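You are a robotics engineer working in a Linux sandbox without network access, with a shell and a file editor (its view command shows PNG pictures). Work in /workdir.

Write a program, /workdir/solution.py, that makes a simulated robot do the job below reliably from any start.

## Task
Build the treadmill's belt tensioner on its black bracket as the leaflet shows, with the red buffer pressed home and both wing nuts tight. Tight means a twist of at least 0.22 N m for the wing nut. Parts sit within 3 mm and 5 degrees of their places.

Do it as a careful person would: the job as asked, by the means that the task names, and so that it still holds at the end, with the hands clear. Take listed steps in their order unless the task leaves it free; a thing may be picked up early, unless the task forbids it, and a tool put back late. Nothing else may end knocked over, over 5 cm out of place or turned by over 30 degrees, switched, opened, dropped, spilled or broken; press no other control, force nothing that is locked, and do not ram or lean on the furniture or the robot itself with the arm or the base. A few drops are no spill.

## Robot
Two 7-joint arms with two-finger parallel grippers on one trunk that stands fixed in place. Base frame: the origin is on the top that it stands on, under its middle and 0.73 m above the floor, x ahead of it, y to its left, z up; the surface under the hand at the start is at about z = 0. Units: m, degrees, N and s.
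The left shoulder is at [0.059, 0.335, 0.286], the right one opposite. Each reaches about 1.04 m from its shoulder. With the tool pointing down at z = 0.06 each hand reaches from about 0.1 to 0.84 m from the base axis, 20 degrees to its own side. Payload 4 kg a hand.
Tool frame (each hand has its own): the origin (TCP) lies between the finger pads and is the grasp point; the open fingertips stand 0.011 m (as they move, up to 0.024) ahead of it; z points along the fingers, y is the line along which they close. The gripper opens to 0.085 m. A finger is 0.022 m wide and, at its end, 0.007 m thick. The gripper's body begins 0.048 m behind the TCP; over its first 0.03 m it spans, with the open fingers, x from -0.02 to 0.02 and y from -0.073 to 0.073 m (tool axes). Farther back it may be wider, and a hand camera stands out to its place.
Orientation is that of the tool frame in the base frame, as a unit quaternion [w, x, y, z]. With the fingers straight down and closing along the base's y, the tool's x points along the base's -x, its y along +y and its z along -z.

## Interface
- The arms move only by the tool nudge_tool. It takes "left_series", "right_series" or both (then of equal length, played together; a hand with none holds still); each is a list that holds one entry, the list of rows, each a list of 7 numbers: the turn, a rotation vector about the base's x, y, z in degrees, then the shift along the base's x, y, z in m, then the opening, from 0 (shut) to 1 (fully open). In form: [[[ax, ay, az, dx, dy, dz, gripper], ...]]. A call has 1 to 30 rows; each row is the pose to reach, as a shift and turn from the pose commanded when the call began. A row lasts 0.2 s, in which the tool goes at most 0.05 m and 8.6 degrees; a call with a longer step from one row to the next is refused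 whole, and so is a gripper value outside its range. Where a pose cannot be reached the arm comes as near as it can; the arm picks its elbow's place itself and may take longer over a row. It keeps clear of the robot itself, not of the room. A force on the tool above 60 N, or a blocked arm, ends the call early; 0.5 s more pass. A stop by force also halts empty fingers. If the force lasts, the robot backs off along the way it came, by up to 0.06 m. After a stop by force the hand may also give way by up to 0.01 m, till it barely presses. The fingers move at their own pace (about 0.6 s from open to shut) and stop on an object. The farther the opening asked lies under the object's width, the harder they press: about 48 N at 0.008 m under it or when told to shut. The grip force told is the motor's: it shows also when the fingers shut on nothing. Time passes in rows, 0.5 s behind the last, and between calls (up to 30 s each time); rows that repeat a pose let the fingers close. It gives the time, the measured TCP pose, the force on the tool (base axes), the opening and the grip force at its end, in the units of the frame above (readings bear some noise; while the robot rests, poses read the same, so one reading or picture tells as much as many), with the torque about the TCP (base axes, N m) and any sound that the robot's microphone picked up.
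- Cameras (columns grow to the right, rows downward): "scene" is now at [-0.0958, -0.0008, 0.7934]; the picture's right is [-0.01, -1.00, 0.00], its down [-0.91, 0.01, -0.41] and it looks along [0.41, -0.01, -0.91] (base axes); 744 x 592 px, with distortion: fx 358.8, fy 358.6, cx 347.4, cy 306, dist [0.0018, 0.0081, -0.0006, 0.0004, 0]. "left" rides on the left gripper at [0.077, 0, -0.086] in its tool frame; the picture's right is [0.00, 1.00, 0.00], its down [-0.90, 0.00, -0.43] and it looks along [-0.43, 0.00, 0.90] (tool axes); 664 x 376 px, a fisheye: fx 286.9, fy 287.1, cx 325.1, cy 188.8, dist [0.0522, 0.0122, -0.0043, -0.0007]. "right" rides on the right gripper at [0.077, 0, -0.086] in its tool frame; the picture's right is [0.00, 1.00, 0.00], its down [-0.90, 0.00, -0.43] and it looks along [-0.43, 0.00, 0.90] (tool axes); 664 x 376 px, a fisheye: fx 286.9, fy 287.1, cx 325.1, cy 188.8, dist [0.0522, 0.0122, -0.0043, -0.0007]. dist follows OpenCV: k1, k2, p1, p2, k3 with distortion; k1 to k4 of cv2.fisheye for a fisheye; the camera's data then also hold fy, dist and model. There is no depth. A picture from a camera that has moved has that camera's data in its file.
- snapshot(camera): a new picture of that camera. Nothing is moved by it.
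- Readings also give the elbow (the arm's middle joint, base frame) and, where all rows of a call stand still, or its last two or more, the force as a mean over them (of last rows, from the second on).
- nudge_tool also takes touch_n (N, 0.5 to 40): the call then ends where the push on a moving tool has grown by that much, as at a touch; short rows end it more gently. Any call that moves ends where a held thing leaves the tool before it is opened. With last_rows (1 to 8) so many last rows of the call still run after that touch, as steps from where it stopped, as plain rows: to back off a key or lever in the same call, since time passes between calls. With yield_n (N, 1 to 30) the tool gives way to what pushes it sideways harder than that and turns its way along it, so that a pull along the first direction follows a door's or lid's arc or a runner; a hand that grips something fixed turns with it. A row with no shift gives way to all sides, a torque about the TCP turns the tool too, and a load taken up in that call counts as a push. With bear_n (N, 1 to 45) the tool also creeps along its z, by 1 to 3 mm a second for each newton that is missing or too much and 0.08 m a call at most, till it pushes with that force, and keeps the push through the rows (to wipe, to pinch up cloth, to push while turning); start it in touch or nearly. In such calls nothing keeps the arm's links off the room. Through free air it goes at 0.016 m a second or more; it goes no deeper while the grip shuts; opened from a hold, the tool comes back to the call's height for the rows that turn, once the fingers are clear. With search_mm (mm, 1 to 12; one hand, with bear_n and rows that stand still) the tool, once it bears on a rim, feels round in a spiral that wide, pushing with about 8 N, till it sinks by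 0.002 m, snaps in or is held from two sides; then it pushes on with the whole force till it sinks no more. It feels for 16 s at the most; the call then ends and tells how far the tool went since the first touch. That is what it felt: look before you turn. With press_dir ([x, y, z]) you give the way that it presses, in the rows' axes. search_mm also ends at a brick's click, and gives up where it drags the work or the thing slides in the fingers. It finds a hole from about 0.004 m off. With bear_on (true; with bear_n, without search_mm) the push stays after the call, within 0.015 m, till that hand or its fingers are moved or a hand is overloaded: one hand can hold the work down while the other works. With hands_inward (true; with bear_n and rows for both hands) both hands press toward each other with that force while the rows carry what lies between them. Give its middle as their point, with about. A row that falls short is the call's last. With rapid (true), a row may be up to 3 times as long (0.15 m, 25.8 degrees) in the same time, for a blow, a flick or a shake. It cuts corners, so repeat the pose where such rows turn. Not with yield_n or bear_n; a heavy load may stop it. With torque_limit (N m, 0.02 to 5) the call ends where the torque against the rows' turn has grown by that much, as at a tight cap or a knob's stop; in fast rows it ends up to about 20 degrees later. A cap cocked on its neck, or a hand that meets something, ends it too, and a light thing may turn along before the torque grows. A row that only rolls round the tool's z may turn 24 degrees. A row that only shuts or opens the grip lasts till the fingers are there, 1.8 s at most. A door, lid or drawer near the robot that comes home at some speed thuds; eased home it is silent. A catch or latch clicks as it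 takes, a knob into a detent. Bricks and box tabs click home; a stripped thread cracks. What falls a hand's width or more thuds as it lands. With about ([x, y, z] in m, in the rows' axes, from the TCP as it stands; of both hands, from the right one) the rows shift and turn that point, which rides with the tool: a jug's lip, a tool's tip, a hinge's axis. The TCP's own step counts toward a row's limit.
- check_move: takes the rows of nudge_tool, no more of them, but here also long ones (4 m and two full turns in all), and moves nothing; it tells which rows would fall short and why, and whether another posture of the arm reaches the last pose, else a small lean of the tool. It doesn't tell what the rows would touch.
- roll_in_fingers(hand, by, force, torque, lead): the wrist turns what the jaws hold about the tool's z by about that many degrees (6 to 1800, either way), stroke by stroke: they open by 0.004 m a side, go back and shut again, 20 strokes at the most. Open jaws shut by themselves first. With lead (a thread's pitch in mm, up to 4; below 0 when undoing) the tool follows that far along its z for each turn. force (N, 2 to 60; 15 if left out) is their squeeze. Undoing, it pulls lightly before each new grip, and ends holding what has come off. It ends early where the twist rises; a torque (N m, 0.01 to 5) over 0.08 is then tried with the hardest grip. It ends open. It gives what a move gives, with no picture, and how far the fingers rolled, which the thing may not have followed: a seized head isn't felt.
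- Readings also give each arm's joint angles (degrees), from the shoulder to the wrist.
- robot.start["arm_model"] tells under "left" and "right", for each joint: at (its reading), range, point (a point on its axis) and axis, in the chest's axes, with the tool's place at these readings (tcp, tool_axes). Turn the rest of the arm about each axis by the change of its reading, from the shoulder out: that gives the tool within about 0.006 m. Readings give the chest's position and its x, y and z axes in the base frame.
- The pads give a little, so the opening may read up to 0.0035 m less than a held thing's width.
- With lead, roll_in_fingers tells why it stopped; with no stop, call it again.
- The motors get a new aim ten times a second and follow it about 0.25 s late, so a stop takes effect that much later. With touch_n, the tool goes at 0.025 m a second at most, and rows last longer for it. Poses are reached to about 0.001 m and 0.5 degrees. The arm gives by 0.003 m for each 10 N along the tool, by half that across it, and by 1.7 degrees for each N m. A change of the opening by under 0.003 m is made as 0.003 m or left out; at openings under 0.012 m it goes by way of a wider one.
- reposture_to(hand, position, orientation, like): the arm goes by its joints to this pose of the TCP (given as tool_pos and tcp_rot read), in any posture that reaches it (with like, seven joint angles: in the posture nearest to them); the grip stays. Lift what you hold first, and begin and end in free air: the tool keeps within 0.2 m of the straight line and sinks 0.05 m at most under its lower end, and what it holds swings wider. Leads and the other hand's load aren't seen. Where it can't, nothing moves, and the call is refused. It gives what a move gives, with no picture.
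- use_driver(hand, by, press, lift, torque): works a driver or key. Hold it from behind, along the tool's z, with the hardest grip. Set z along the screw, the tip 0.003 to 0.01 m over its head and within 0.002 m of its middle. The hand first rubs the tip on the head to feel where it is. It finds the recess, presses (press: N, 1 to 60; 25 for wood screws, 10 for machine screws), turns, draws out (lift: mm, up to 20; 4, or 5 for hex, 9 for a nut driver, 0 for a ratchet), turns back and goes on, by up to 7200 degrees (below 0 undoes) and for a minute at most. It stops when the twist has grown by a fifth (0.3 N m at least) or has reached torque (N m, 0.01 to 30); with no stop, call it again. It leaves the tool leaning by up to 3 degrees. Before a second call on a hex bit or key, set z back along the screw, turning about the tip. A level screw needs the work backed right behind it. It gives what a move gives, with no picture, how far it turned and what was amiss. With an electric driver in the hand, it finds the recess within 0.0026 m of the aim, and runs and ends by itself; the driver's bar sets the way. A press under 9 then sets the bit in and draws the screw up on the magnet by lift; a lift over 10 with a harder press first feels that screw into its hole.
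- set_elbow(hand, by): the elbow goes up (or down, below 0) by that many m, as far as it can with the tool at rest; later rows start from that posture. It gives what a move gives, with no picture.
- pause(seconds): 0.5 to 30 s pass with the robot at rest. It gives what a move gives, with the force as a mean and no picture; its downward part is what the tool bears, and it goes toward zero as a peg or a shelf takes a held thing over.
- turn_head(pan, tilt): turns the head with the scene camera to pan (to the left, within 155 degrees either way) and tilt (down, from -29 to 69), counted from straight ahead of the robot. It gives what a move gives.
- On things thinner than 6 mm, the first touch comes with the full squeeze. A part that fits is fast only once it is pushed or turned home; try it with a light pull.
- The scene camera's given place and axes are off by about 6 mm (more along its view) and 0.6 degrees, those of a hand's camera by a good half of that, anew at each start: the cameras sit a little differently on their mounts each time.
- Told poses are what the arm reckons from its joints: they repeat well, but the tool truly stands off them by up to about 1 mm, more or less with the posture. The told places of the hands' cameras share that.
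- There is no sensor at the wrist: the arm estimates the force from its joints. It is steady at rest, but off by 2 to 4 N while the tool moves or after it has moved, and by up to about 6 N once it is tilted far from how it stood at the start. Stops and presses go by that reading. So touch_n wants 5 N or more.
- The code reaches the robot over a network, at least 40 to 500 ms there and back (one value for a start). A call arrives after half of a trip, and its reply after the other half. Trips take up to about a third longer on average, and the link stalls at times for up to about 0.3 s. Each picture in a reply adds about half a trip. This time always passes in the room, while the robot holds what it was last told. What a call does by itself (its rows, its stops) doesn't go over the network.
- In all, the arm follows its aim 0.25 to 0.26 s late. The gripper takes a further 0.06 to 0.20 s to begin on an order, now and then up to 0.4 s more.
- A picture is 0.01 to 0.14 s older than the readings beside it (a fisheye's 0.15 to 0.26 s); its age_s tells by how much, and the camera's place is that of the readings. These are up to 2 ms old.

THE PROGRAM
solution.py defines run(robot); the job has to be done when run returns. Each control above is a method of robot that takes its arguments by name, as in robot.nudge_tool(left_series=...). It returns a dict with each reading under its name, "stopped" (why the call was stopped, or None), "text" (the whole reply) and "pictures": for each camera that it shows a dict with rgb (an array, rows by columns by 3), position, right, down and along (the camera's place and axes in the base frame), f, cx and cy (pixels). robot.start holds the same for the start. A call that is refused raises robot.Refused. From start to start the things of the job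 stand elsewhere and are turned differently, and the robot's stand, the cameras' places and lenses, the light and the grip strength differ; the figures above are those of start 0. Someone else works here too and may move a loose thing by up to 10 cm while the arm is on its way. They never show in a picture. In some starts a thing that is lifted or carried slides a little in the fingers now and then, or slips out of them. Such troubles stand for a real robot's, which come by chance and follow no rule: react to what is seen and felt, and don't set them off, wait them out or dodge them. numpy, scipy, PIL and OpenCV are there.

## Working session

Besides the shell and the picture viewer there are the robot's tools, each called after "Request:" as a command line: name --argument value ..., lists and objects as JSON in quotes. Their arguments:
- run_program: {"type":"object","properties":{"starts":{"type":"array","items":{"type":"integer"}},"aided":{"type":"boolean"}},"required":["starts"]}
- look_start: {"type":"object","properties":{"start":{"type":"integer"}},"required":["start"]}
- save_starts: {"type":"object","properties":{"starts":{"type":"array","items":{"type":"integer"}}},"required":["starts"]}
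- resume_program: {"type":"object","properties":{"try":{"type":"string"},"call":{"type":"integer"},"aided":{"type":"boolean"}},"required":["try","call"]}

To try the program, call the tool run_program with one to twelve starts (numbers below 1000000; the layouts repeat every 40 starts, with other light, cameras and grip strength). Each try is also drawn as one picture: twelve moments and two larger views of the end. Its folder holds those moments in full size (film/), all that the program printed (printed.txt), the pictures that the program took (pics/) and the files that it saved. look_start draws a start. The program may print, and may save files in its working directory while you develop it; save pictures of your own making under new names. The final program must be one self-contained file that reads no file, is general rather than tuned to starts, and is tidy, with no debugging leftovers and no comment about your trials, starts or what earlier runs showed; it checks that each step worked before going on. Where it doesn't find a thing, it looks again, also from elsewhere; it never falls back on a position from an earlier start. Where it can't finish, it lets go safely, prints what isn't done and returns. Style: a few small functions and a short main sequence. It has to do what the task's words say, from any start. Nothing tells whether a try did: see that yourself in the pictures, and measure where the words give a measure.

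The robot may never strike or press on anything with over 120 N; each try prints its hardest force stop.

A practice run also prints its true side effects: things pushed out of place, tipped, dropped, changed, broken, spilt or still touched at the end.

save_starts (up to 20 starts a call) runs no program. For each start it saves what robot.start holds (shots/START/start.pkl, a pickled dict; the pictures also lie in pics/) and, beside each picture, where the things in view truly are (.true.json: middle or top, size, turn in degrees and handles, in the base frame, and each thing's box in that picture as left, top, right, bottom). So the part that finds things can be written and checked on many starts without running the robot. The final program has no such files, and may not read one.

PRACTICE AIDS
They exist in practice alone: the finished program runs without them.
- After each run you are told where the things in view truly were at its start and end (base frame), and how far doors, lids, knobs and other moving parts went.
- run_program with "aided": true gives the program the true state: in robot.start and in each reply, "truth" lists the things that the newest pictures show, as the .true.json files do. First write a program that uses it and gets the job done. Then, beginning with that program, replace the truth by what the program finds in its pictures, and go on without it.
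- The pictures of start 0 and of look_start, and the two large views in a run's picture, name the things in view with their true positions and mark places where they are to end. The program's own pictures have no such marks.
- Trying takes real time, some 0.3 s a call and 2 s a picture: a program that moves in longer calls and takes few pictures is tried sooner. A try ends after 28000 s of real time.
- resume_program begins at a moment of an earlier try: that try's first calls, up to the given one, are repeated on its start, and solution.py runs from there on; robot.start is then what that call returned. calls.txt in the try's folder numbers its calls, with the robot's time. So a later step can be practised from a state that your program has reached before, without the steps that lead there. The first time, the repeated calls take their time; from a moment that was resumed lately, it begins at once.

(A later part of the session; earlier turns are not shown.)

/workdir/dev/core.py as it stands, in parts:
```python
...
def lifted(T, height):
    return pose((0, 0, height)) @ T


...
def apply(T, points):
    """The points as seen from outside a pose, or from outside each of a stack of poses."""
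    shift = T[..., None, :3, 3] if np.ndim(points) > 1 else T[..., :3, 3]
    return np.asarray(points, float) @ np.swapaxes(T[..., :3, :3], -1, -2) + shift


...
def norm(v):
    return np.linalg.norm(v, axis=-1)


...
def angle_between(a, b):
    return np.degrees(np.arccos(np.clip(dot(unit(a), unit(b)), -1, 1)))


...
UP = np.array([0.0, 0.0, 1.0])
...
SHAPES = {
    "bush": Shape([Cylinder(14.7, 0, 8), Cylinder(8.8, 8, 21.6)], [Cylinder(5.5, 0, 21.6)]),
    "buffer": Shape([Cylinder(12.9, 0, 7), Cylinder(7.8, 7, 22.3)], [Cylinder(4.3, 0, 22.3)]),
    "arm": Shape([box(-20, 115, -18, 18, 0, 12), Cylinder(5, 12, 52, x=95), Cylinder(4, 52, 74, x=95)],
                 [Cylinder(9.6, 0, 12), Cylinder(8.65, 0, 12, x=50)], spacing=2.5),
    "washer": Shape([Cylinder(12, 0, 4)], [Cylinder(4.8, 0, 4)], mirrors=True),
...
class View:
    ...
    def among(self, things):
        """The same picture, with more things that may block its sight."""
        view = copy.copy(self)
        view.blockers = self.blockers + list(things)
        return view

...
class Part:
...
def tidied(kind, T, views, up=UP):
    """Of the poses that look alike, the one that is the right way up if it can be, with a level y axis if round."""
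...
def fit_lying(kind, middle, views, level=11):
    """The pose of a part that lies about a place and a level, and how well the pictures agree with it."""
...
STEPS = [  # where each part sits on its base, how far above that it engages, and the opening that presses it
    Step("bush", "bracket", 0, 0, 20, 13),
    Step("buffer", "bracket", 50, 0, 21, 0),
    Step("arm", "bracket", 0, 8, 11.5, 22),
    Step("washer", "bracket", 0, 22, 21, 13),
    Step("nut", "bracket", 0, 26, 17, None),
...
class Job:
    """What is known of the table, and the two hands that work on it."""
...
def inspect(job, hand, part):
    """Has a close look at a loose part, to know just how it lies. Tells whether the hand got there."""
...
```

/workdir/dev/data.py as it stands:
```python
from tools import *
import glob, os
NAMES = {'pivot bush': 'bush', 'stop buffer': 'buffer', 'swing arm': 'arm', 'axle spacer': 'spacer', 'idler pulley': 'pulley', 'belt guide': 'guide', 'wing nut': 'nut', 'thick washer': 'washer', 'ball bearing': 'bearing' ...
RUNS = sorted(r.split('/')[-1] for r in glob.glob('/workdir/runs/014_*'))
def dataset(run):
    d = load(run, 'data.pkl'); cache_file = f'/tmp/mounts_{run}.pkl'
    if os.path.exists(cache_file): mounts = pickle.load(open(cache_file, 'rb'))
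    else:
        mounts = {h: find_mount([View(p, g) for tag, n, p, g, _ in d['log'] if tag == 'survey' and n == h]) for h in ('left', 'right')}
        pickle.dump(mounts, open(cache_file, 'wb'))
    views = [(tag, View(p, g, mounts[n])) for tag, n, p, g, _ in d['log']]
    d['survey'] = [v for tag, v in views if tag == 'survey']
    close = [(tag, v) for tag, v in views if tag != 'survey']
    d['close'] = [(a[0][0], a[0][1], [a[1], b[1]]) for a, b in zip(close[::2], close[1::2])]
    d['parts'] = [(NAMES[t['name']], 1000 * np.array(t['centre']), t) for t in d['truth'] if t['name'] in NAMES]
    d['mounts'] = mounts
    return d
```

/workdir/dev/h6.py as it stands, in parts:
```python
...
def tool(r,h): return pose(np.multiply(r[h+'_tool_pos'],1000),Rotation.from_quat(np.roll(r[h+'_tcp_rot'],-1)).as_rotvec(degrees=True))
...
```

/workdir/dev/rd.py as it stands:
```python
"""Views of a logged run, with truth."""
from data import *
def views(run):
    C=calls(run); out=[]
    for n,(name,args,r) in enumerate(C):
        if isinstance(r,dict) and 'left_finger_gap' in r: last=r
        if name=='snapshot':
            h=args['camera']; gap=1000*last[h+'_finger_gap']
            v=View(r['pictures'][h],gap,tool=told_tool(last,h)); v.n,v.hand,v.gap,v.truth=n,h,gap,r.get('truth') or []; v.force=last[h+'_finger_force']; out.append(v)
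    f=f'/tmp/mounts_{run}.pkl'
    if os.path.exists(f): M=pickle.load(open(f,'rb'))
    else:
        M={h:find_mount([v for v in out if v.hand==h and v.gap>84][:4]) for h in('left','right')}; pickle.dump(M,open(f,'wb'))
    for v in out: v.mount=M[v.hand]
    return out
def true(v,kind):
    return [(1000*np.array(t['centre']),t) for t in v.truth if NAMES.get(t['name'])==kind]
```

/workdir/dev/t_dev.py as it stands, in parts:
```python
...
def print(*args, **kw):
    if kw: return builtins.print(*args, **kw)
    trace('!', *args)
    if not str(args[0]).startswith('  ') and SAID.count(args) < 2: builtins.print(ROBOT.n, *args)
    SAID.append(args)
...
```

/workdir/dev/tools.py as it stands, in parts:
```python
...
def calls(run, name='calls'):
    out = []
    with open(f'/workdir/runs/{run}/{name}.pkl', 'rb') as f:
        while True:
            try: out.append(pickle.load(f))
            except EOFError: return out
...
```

View /tmp/s.png

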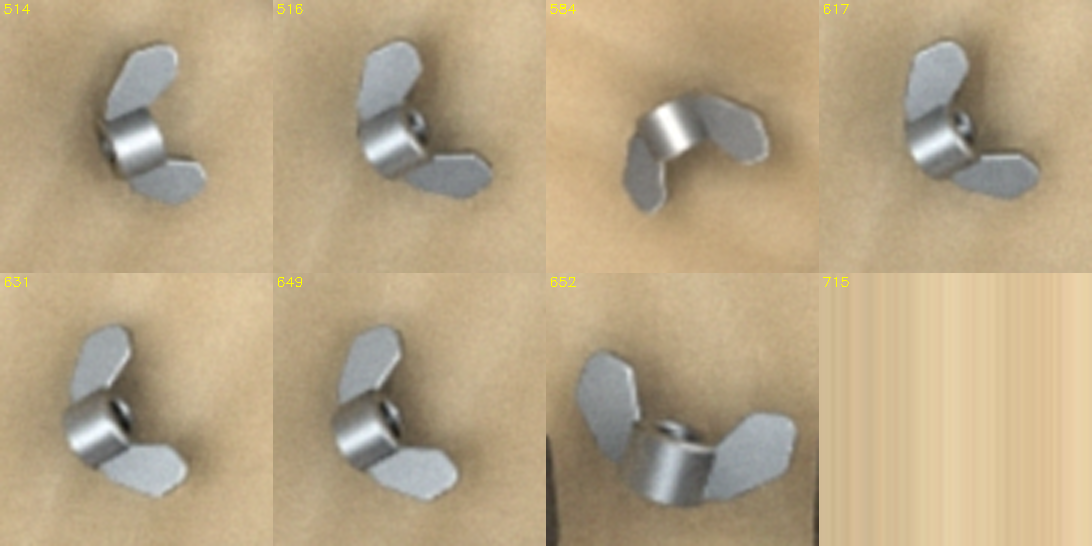

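```bash
cd /workdir
cd dev; cat > e56.py <<'E'
"""Is a part seen on its pin? Negatives: its own hover pictures; positives: those of the next step."""
from rd import *
import glob
for f in sorted(glob.glob('/workdir/runs/027*/calls.pkl'))[int(sys.argv[1]):6:2]:
    run=f.split('/')[-2]; Tr=calls(run,'trace'); V=views(run); H=[]; k=0
    class R: start=calls(run)[0][2]
    for i,(c,a,m) in enumerate(Tr):
        if a[0]=='fetch': st=m
        if a[0]=='held' and Tr[i+1][1][0]=='base': last=(c,a[1],m['grip'],st,Tr[i+1][1][1])
        if a[0]=='FITTED': H.append(last)
    job=Job(R); out=[]
    for k,step in enumerate(STEPS):
        res=[]
        for j in (k,k+1):
            if j>11: continue
            c,kind,grip,st,moved=H[j]; job.fitted=[Part(a,T) for a,T in st['fitted']][:k+1]
            vs=[v for v in V if v.n<=c][-4:]; vs=[v.among([(SHAPES[kind],v.tool@grip),*job.fitted]) for v in (vs[0],vs[2])]
            seat=job.seat(step); part=Part(step.kind,lifted(seat,step.entry/2))
            T,q=fit_lying(step.kind,part.middle,vs,max(11,apply(part.pose,part.shape.corners)[:,2].min()-6)); T=tidied(step.kind,T,vs)
            res.append(f"{q:.2f}({norm((T-seat)[:2,3]):.0f},{(T-seat)[2,3]:.0f},{angle_between(T[:3,2],UP):.0f})")
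        out.append(step.kind[:3]+' '+'>'.join(res))
    print(run[9:],' '.join(out),flush=True)
E
export OMP_NUM_THREADS=1; (timeout 550 ./py e56.py 0 & timeout 550 ./py e56.py 1; wait)
```

```text
281 bus 0.24(11,32,93)>0.82(0,0,0) buf 0.24(16,27,90)>0.89(0,1,0) arm 0.56(51,18,92)>0.85(1,-0,0) was 0.52(5,-1,33)>0.86(1,1,0) nut 0.47(15,21,90)>0.62(5,-1,90) spa 0.62(4,36,86)>0.82(1,0,0) bea 0.41(15,36,90)>0.84(2,1,0) pul 0.43(17,40,90)>0.73(1,2,0) bea 0.63(0,-6,0)>0.94(1,0,0) was 0.77(2,-2,0)>0.87(0,-0,0) nut 0.64(13,-3,90)>0.67(23,-2,90) gui 0.80(18,20,79)
284 bus 0.34(10,28,90)>0.85(0,1,3) buf 0.22(6,30,90)>0.80(0,1,0) arm 0.65(50,2,92)>0.86(1,-1,0) was 0.51(4,-3,30)>0.92(0,-0,0) nut 0.44(21,2,90)>0.49(8,32,180) spa 0.61(18,11,90)>0.83(0,0,0) bea 0.45(9,3,39)>0.90(2,1,0) pul 0.43(13,-3,36)>0.69(2,2,0) bea 0.46(2,6,22)>0.84(0,1,0) was 0.69(1,-1,12)>0.83(1,-0,7) nut 0.51(26,2,120)>0.74(3,1,0) gui 0.37(19,-3,78)
286 bus 0.34(6,33,90)>0.84(1,1,0) buf 0.24(9,28,90)>0.73(1,1,0) arm 0.52(90,20,96)>0.88(1,-0,0) was 0.55(4,-4,31)>0.82(0,0,0) nut 0.48(14,24,122)>0.71(18,5,120) spa 0.58(17,12,90)>0.77(1,1,0) bea 0.54(5,11,87)>0.82(2,1,0) pul 0.47(21,26,88)>0.67(1,2,0) bea 0.49(0,4,15)>0.78(1,-2,0) was 0.68(4,3,0)>0.77(1,3,31) nut 0.56(16,13,90)>0.50(15,-10,0) gui 0.65(20,2,73)
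285 bus 0.21(10,7,90)>0.81(1,0,0) buf 0.24(19,34,100)>0.77(1,1,0) arm 0.50(81,25,99)>0.85(2,0,0) was 0.53(5,-3,29)>0.93(1,0,0) nut 0.46(15,-5,90)>0.75(0,1,0) spa 0.39(10,36,90)>0.84(0,2,0) bea 0.43(9,3,36)>0.89(2,2,0) pul 0.37(11,-0,32)>0.69(1,2,0) bea 0.48(3,-2,27)>0.88(1,1,0) was 0.67(2,-2,0)>0.81(1,-0,0) nut 0.54(14,-1,90)>0.65(21,-9,22) gui 0.68(21,2,72)
288 bus 0.28(9,32,95)>0.61(1,1,0) buf 0.18(5,25,35)>0.77(1,1,0) arm 0.66(51,-1,90)>0.80(0,-0,0) was 0.51(3,-4,28)>0.83(1,0,6) nut 0.46(15,25,118)>0.76(15,-3,90) spa 0.49(10,38,90)>0.84(0,-1,0) bea 0.61(12,9,87)>0.77(2,1,0) pul 0.41(16,32,90)>0.70(0,2,0) bea 0.46(0,5,26)>0.92(0,-1,0) was 0.68(1,-4,0)>0.84(1,-0,0) nut 0.56(14,-3,90)>0.45(8,3,90) gui 0.48(39,10,83)
289 bus 0.20(10,31,90)>0.68(2,1,0) buf 0.31(24,35,120)>0.78(1,1,0) arm 0.66(51,1,92)>0.79(1,-1,0) was 0.56(3,-1,27)>0.79(2,-0,6) nut 0.41(15,10,90)>0.71(19,20,90) spa 0.52(18,7,90)>0.73(0,-1,0) bea 0.59(8,32,87)>0.74(2,-1,0) pul 0.36(4,7,24)>0.62(1,1,0) bea 0.43(1,6,25)>0.76(1,-2,0) was 0.60(3,-3,0)>0.78(1,1,21) nut 0.56(16,-2,90)>0.68(2,1,0) gui 0.31(15,-7,0)
```

```bash
cd /workdir && wc -l src/*.py && cat dev/build.sh
```

```text
  105 src/a_geom.py
  133 src/b_shapes.py
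   26 src/c_parts.py
  106 src/d_view.py
   90 src/e_fit.py
   76 src/f_room.py
  177 src/g_hand.py
  191 src/h_find.py
  170 src/i_plan.py
  112 src/j_table.py
   98 src/k_take.py
  103 src/l_place.py
  149 src/m_fasten.py
   62 src/n_main.py
 1598 total
#!/bin/bash
# build.sh [tails]: with tails = development build; without = clean build (trace lines dropped)
cd /workdir
python3 - "$@" <<'PY'
import sys, glob, re
parts = [open(f).read().strip('\n') for f in sorted(glob.glob('src/*.py'))]
core = '\n\n\n'.join(parts) + '\n'
open('dev/core.py', 'w').write(core)
clean = re.sub(r'(?m)^ *trace\(.*\n', '', core)
open('dev/clean.py', 'w').write(clean)
open('solution.py', 'w').write(core + ''.join('\n\n' + open(f'dev/{t}.py').read() for t in sys.argv[1:]) if sys.argv[1:] else clean)
PY
python3 -m py_compile solution.py dev/clean.py && wc -l solution.py && grep -nE '^.{121,}$' dev/clean.py
true
```

```bash
cd /workdir && cat src/k_take.py src/l_place.py
```

```text
# --------------------------------------------------------------------------------------- taking parts up

def inspect(job, hand, part):
    """Has a close look at a loose part, to know just how it lies. Tells whether the hand got there."""
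    job.use(hand)
    hand.opening, relief = OPEN, job.relief()
    for first, second in sights(hand, part, relief)[:12:2]:
        if hand.travel(first, relief, [second]):
            views = [hand.look()]
            hand.move(second, rest=2)
            views = [view.among(job.things(but=part)) for view in (*views, hand.look())]
            level = max(11, apply(part.pose, part.shape.corners)[:, 2].min() - 6)
            T, quality = fit_lying(part.kind, part.middle, views, level)
            trace("inspect", hand.name, part.kind, part.pose, T, quality)
            if quality < (0.58 if job.misses_of(part) < 2 else 0.4):
                raise Missing(f"the {part.kind} is no longer where it was")
            part.pose = tidied(part.kind, T, views, part.pose[:3, 2])
            return True
    return False


def shove(job, part):
    """Pushes a part a little way with the shut fingers, to where there is more room for taking it."""
    relief = job.relief(but=part)
    part.pose = lifted(part.pose, -max(relief.room([part.pose], part.shape.points, 0)[0], -5))
    ways = [way for hand in job.hands for way in shoves(hand, part, job.board, relief) if way[0] < np.inf]
    for _, hand, first, last in sorted(ways, key=lambda way: way[0])[:12:2]:
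        job.use(hand)
        hand.opening = 0
        if hand.travel(lifted(first, 2 * part.shape.radius), job.relief(), [first, last]):
            trace("shove", hand.name, first, last)
            if not hand.move(first, step=4, touch_n=9):
                hand.move(last, step=4, touch_n=12)
            way = (hand.aim - first)[:3, 3] * (1, 1, 0)
            part.pose = pose(way - 4 * unit(way)) @ part.pose
            back = pose(-3 * unit(way)) @ hand.aim
            hand.move(back, lifted(back, 2 * part.shape.radius), step=10)
            return


def grip(job, hand, part, hold):
    """Looks once more from just above a part, takes it and lifts it."""
    views = [hand.look().among(job.things(but=part))]
    T, quality = scan(part.shape, [part.pose], views, (4, 4, 0), 1, (2, 2, 0.01, 0.01, 0.01, 2))
    trace("before grip", (T - part.pose)[:3, 3], quality)
    if quality < 0.38:
        raise Missing(f"the {part.kind} is no longer where it was")
    part.pose, tool = T, T @ inv(hold.grip)
    hand.move(placed(tool, (*tool[:2, 3], hand.aim[2, 3])))
    hand.move(lifted(tool, -2.2 if hold.width == WING_TIPS.width else -0.5), step=4, touch_n=9)
    trace("down", (hand.pose - tool)[:3, 3], hand.force)
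    if hand.height_over(tool) < 2:
        squash = 0.33 * hold.width if part.kind == "buffer" else 0
        hand.move(opening=hold.width - (squash or 9), rest=2)
        hand.heard = ""
        trace("grip", hand.gap, hand.force, hand.is_holding, (hand.pose - tool)[:3, 3])
        part.grip = inv(lifted(tool, hand.height_over(tool))) @ part.pose
        is_caught = hand.is_holding and -6 - squash < hand.gap - hold.width < 3
        if is_caught and not hand.move(lifted(hand.aim, 25), step=10):
            hand.load = apply(part.grip, part.shape.points)
            return
    hand.let_go(hold.width)
    raise Trouble(f"the fingers did not get hold of the {part.kind}")


def pick_up(job, part, step, favourite):
    """Takes a part in the best way that can be carried through. Gives the hand and its hold, if there is one."""
    for _, hand, hold, goal in job.plans(part, step, favourite):
        job.use(hand)
        hand.opening = min(hold.width + PLAY, OPEN)
        tool = part.pose @ inv(hold.grip)
        onward = next(hand.routes(tool, goal @ inv(hold.grip), job.relief(but=part)), None)
        clear = apply(part.pose, part.shape.corners)[:, 2].max() - apply(tool, hull(hold.width)[0])[:, 2].min()
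        if onward and hand.travel(lifted(tool, clear + 8), job.relief(), [tool, *onward]):
            trace("plan", hand.name, _, hold.width, "lean", lean_of(tool), "then", lean_of(goal @ inv(hold.grip)), goal)
            grip(job, hand, part, hold)
            return hand, hold
    return None


def fetch(job, step):
    """Finds a part for a step and takes it up; one that gives trouble is pushed elsewhere for the next try."""
    parts = [part for part in job.loose if part.kind == step.kind]
    if not parts:
        raise Missing(f"no {step.kind} is to be seen")
    part = min(parts, key=lambda part: (job.misses_of(part), norm(part.middle - job.seat(step)[:3, 3])))
    likely = [hand for _, hand, _, _ in islice(job.plans(part, step, job.active_hand()), 1)]
    try:
        looker = next((hand for hand in likely + job.hands if inspect(job, hand, part)), None)
        taken = job.misses_of(part) % 3 < 2 and pick_up(job, part, step, looker)
    except Trouble:
        job.misses.append((part.kind, part.middle))
        raise
    if not taken:
        job.misses.append((part.kind, part.middle))
        shove(job, part)
        raise Trouble(f"the {step.kind} could not be taken as it lay")
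    return part, *taken
# ------------------------------------------------------------------------------------------ placing parts

PECKS = [np.zeros(2)] + [apply(rot_z(angle), (radius, 0, 0))[:2]
                         for radius, step in ((0.9, 60), (1.8, 30), (2.7, 20)) for angle in range(0, 360, step)]


def locate(job, base, views, held=None):
    """Finds just where the bracket or the arm stands now, with the round parts on it. Gives how it has moved."""
    members = [base] + [part for step, part in zip(STEPS, job.fitted[1:])
                        if step.base == base.kind and step.kind in ROUND]
    group = Group(members + [(PLATE, base.pose)] * (base.kind == "bracket"), base.pose)
    views = [view.among(part for part in job.things(but=held) if part not in members) for view in views]
    T = refine(group, base.pose, views, (3, 3, 0.3, 0.01, 0.01, 1.5), (7, 5, 4, 3, 2, 2, 1.5, 1.5))
    trace("base", inv(base.pose) @ T, agreement(group, T, views))
    moved = T @ inv(base.pose)
    for part in members:
        part.pose = moved @ part.pose
    return moved


def hover(job, hand, part, hold, goal, step):
    """Brings a held part over a goal, and looks how it is held and where its seat is. Gives the goal as seen."""
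    relief, views = job.relief(but=part), []
    tool = goal @ inv(part.grip)
    over = lifted(tool, 26 - relief.room([goal], part.shape.points, 2)[0])
    for shift in ((0, 50, 0), (-50, 0, 0), (0, -50, 0)) if step else ():
        if hand.travel(lifted(pose(tool[:3, :3] @ shift * (1, 1, 0)) @ over, 25), relief, [over, tool]):
            views.append(hand.look())
    if not hand.travel(over, relief, [tool]):
        return None
    views.append(hand.look())
    if not hand.is_holding:
        raise Missing(f"the {part.kind} has slipped out of the fingers")
    part.grip = fit_held(part, views[-2:], hand.gap / hold.width)
    hand.load = apply(part.grip, part.shape.points)
    if step:
        views = [view.among([(part.shape, view.tool @ part.grip)]) for view in views]
        goal = locate(job, job.base(step.base), views, part) @ goal
    return goal


def wiggle(hand, part):
    """Bears on a held part while turning it to and fro about its pin, so that a second hole finds its pin, too."""
    pressed = lifted(hand.aim @ part.grip, -5)
    hand.move(*(pressed @ rot_z(angle) @ inv(part.grip) for angle in (0, 1, 2, 2, 1, 0, -1, -2, -2, -1, 0)), rest=1)
    trace("wiggle", hand.pose[2, 3] - hand.aim[2, 3], hand.force, hand.torque)


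def insert(hand, part, tool, engaged):
    """Lowers a held part onto its pin, and feels round till the hand gets below a height. Tells whether it did."""
    hand.move(lifted(tool, (hand.aim - tool)[2, 3] - 21), step=10, rest=1)
    for shift in PECKS:
        target = pose((*shift, -1)) @ tool
        if shift.any():
            hand.move(lifted(target, hand.height_over(target) + 2.5), rest=1)
        hand.move(target, step=2, touch_n=7)
        trace("peck", shift, (hand.pose - tool)[:3, 3], hand.force, hand.gap, engaged - tool[2, 3])
        if part.kind == "arm" and hand.pose[2, 3] > engaged:
            wiggle(hand, part)
        part.pose, high = hand.pose @ part.grip, hand.height_over(tool)
        if part.kind != "nut" and high > 2 and hand.pose[2, 3] < engaged + 4 * (part.kind == "arm"):
            hand.move(lifted(target, max(high - 13, -8)), step=1.5, touch_n=26 - np.clip(hand.force[2] - 3, 0, 15))
            trace("push", (hand.pose - tool)[:3, 3], hand.force, hand.gap)
        if hand.pose[2, 3] < engaged:
            return True
    hand.move(lifted(hand.aim, 14), step=10)
    return False


def lay_down(hand, part, tool):
    hand.move(lifted(tool, 5), step=10, rest=1)
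    hand.move(lifted(tool, 0.5), step=1.5, touch_n=6)
    trace("laid", (hand.pose - tool)[:3, 3], hand.force)
    part.pose = hand.pose @ part.grip


def bring_over(job, hand, part, hold, step, seat_too):
    """Brings a held part over the best goal that the hand can get to. Gives that goal, and the set it is from."""
    relief = job.relief(but=part)
    for goals in job.goal_sets(part, step, seat_too):
        for _, goal in best_goals(hand, hold._replace(grip=part.grip), goals, relief, slack=2.2):
            goal = hover(job, hand, part, hold, goal, step if goals.on_seat else None)
            if goal is not None:
                return goal, goals
    raise Trouble(f"there is nowhere to put the {part.kind}")


def deliver(job, hand, part, hold, step):
    """Puts a held part on its pin, or else on the board, to be taken anew. Tells whether it is on its pin."""
    for attempt in range(6):
        goal, goals = bring_over(job, hand, part, hold, step, seat_too=attempt < 3)
        tool = goal @ inv(part.grip)
        is_crowded = job.relief(but=part).crowding(lifted(tool, 3.5)[None], hold.width)[0] == np.inf
        if is_crowded or lean_of(tool) > goals.lean + 5:
            continue
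        engaged = (tool + job.seat(step) - goal)[2, 3] + step.entry - 2.5
        if not goals.on_seat:
            lay_down(hand, part, tool)
        elif not insert(hand, part, tool, engaged):
            continue
        hand.let_go(hold.width, 12 if part.kind == "arm" else 16 + 2 * part.shape.middle[2])
        return goals.on_seat
    raise Trouble(f"the {part.kind} does not go where it should")
```

```bash
cd /workdir && cat src/m_fasten.py src/n_main.py
```

```text
# ------------------------------------------------------------------------------------ pressing and turning

STIFFNESS, HARDEST, SLACK = 3.3, 51, 2.4  # N for each mm that the arm gives, N, mm


def press_poses(job, last, part, step, turn):
    """Ways (hand, poses) of setting the fingertips on a part at its seat, on both sides of its pin; best first."""
    seat, relief = job.seat(step), job.relief(but=part)
    top = 12 if part.kind == "arm" else 2 * part.shape.middle[2]
    yaws = lean_and_yaw(last.aim)[1] + np.arange(0, 360, 15)
    tools = chain(pose(seat[:3, 3]), [upright_tool(0, 0, top + fingertip(step.straddle), yaw) for yaw in yaws])
    crowded = relief.room(tools, hull(step.straddle)[1], 7) < 3
    options = []
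    for hand in job.hands:
        detours = abs(angle_between(tools[:, :3, 0], last.aim[:3, 0]) - turn) / 2 if hand is last else 60
        costs = 100 * crowded + hand.strain(tools) + detours
        options += [(costs[k], hand, tools[k]) for k in np.argsort(costs)[:3] if costs[k] < np.inf]
    above = max(part.pose[2, 3] - seat[2, 3], 0) + 12
    return [(hand, (lifted(T, above), T)) for _, hand, T in sorted(options, key=lambda option: option[0])]


def bear_down(hand, tool, is_home):
    """Pushes ever harder, till a part is at home or gives way no more. Gives the height that is left over a pose."""
    high = hand.height_over(tool)
    for _ in range(25):
        trace("press", hand.force[2], high, hand.force, hand.gap, hand.heard)
        if is_home(high) or high < -SLACK:
            break
        hand.move(lifted(hand.aim, -min((HARDEST - hand.force[2]) / STIFFNESS, 5)), step=2, rest=1)
        gain, high = high - hand.height_over(tool), hand.height_over(tool)
        if gain < 0.25 and hand.force[2] > HARDEST - 4:
            break
    return high


def press(job, last, part, step, again):
    """Presses a part home, as told by the height of the fingertips, or by the snap of the buffer."""
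    def is_home(high):
        if part.kind == "buffer":
            return "snap" in last.heard + hand.heard
        return high < 0.9 and (part.kind != "arm" or hand.force[2] > 15)

    hand, (tool,) = job.approach(press_poses(job, last, part, step, 90 * again), part)
    hand.move(opening=step.straddle, rest=1)
    if hand.gap > step.straddle + 4:
        part.pose = lifted(part.pose, 15)
        hand.let_go(hand.gap, 15)
        raise Trouble(f"the {part.kind} sits too high on its pin")
    hand.move(lifted(tool, -4), step=2, touch_n=9)
    if again:
        hand.move(*[pose((*shift, hand.height_over(tool) - 4)) @ tool for shift in PECKS[18::-1]], step=1)
    high = bear_down(hand, tool, is_home)
    hand.move(lifted(tool, high + 3), step=3)
    hand.let_go(step.straddle, 8)
    is_done = is_home(high) if part.kind == "buffer" else abs(high) < SLACK
    part.pose = lifted(job.seat(step), 0 if is_done else high)
    if not is_done and (high < -SLACK or again and part.kind == "buffer"):
        raise Missing(f"the {part.kind} is not on its pin")
    if not is_done:
        raise Trouble(f"the {part.kind} sticks on its pin")


def stroke_poses(job, last, nut, seat):
    """Ways (hand, poses) of turning a wing nut by half a turn, best first."""
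    relief, options = job.relief(but=nut), []
    for hand, off in product(job.hands, (0, -22, 22, -44, 44)):
        yaw = heading(seat[:3, 3] - hand.shoulder) + 270 + off
        tools = chain(upright_tool(*seat[:3, 3] + (2 + fingertip(16)) * UP, yaw), [rot_z(a) for a in range(0, 181, 30)])
        is_crowded = relief.room(tools, hull(48)[1], 14).min() < 0
        cost = hand.strain(tools).mean() + 20 * (hand is not last) + 100 * is_crowded
        options.append((cost, hand, (lifted(tools[3], 30), *tools[::3])))
    return [(hand, poses) for cost, hand, poses in sorted(options, key=lambda option: option[0]) if cost < np.inf]


def find_wings(job, hand, nut, start):
    """Looks from above which way the wings of a nut on its thread point."""
    hand.move(lifted(start @ rot_z(90), 30), opening=48, rest=2)
    guesses = [nut.pose @ rot_z(yaw) for yaw in range(0, 180, 10)]
    views = [hand.look().among(job.things(but=nut))]
    T, quality = scan(nut.shape, guesses, views, (2, 2, 0), 1, (1.5, 1.5, 0.5, 0.5, 0.5, 20))
    trace("nut", inv(nut.pose) @ T, quality)
    if quality > 0.45:
        nut.pose = placed(rot_z(heading(T[:3, 0])), nut.pose[:3, 3])


def screw(hand, start, angle, height):
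    """Turns a wing nut by its hub, half a turn at a stroke, till it has withstood the twist twice running.

    Gives whether it has, and how high it still stands by the turns that were made.
    """
    def at(angle, height):
        return lifted(start @ rot_z(angle), max(height, -0.5))

    hand.move(at(angle, 30))
    hand.move(at(angle, height), step=4, touch_n=9)
    stops = 0
    for _ in range(22):
        hand.move(opening=0, rest=2)
        if abs(hand.gap - 16) > 3.5:
            break
        goals = [at(a, height - 0.7 - (a - angle) / 360 * PITCH) for a in np.linspace(angle, 180, 3)[1:]]
        stopped = hand.move(*goals, torque_limit=TWIST)
        turned_by = (lean_and_yaw(start)[1] - lean_and_yaw(hand.aim)[1] - angle + 90) % 360 - 90
        trace("stroke", angle, turned_by, hand.gap, hand.force, hand.torque, (hand.pose - start)[:3, 3], height, str(stopped)[:60], hand.heard)
        stops = 0 if not stopped else stops + 1 if turned_by < 30 else 1
        angle, height = angle + turned_by, height - turned_by / 360 * PITCH
        if stops == 2:
            break
        hand.move(opening=48, rest=2)
        if angle > 160:
            angle -= 180
            hand.move(at(angle + 90, height), at(angle, height))
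    return stops == 2, height


def tighten(job, last, nut, step, again):
    """Screws a wing nut down till it is tight, and checks by the count of turns that it has come to its seat."""
    seat = job.seat(step)
    height = np.clip(nut.pose[2, 3] - seat[2, 3], 0, step.entry - HUB)
    nut.pose = placed(nut.pose, lifted(seat, height)[:3, 3]) @ rot_z(60 * again)
    hand, (start, *_) = job.approach(stroke_poses(job, last, nut, seat), nut)
    find_wings(job, hand, nut, start)
    is_tight, height = screw(hand, start, (lean_and_yaw(start)[1] - heading(nut.pose[:3, 0]) + 20) % 180 - 20, height)
    is_gone = hand.gap < 11
    hand.let_go(48 - PLAY)
    if is_gone:
        raise Missing("the wing nut is not on its thread")
    nut.pose = placed(nut.pose, lifted(seat, max(height, 0))[:3, 3])
    find_wings(job, hand, nut, start)
    if not is_tight or height > SLACK:
        raise Trouble("the wing nut is not tight on its seat")


def fasten(job, hand, part, step):
    """Presses or screws a part home, and tells whether it is. One that merely perches on its pin is taken anew."""
    for attempt in range(4):
        try:
            (tighten if step.kind == "nut" else press)(job, hand, part, step, again=attempt > 0)
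        except Trouble as trouble:
            is_perched = step.kind != "nut" and (part.pose - job.seat(step))[2, 3] > step.entry - 2
            if isinstance(trouble, Missing) or attempt and is_perched:
                raise
            print(f"{step.kind}: {trouble}")
        else:
            job.loose.remove(part)
            job.fitted.append(part)
            trace("FITTED", step.kind)
            return True
    return False
# ------------------------------------------------------------------------------------------ the assembly

def install(job, step):
    """Does one step of the leaflet, with further tries where something goes wrong. Tells whether it is done."""
    is_lost = False
    for _ in range(16):
        try:
            if is_lost or job.board is None:
                job.survey()
            is_lost = False
            part, hand, hold = fetch(job, step)
            if deliver(job, hand, part, hold, step):
                return fasten(job, hand, part, step)
        except Trouble as trouble:
            print(f"{step.kind}: {trouble}")
            is_lost = isinstance(trouble, Missing) or any(len(hand.load) for hand in job.hands)
            for hand in job.hands:
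                hand.set_down()
    return False


def centre_arm(job):
    """Tightening the last nut swings the arm aside; closing the fingers across the pulley brings it back in line."""
    bracket, arm, pulley = (job.base(kind) for kind in ("bracket", "arm", "pulley"))
    width, axle = FACES["pulley"][0].width, (95, 0, 0)
    tools = chain(bracket.pose, pose(axle), pose((0, 0, 52 + fingertip(width))), [DOWN, rot_z(180) @ DOWN])
    options = sorted(product(job.hands, tools), key=lambda option: option[0].strain(option[1]))
    hand, (tool,) = job.approach([(hand, (lifted(T, 60), T)) for hand, T in options], pulley)
    for _ in range(4):
        hand.move(opening=OPEN, rest=3)
        views = [hand.look()]
        tool = locate(job, bracket, views) @ tool
        locate(job, arm, views)
        aside = apply(inv(bracket.pose) @ arm.pose, axle)[1]
        trace("centre", hand.name, aside)
        if abs(aside) < 0.8:
            return
        if not hand.move(pose(-0.3 * aside * bracket.pose[:3, 1]) @ tool, step=4, touch_n=9):
            hand.move(opening=width - 2, rest=2)
        hand.let_go(width, 60 - hand.height_over(tool))
    print(f"The pulley stands {abs(aside):.1f} mm off the middle of the bracket.")


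def assemble(job):
    if all(install(job, step) for step in STEPS):
        centre_arm(job)


def withdraw(job):
    for hand in job.hands:
        job.park(hand)


def run(robot):
    job = Job(robot)
    for stage in (assemble, withdraw):
        try:
            stage(job)
        except Trouble as trouble:
            print(trouble)
    if job.steps_left():
        print("Not done:", ", ".join(step.kind for step in job.steps_left()))
```

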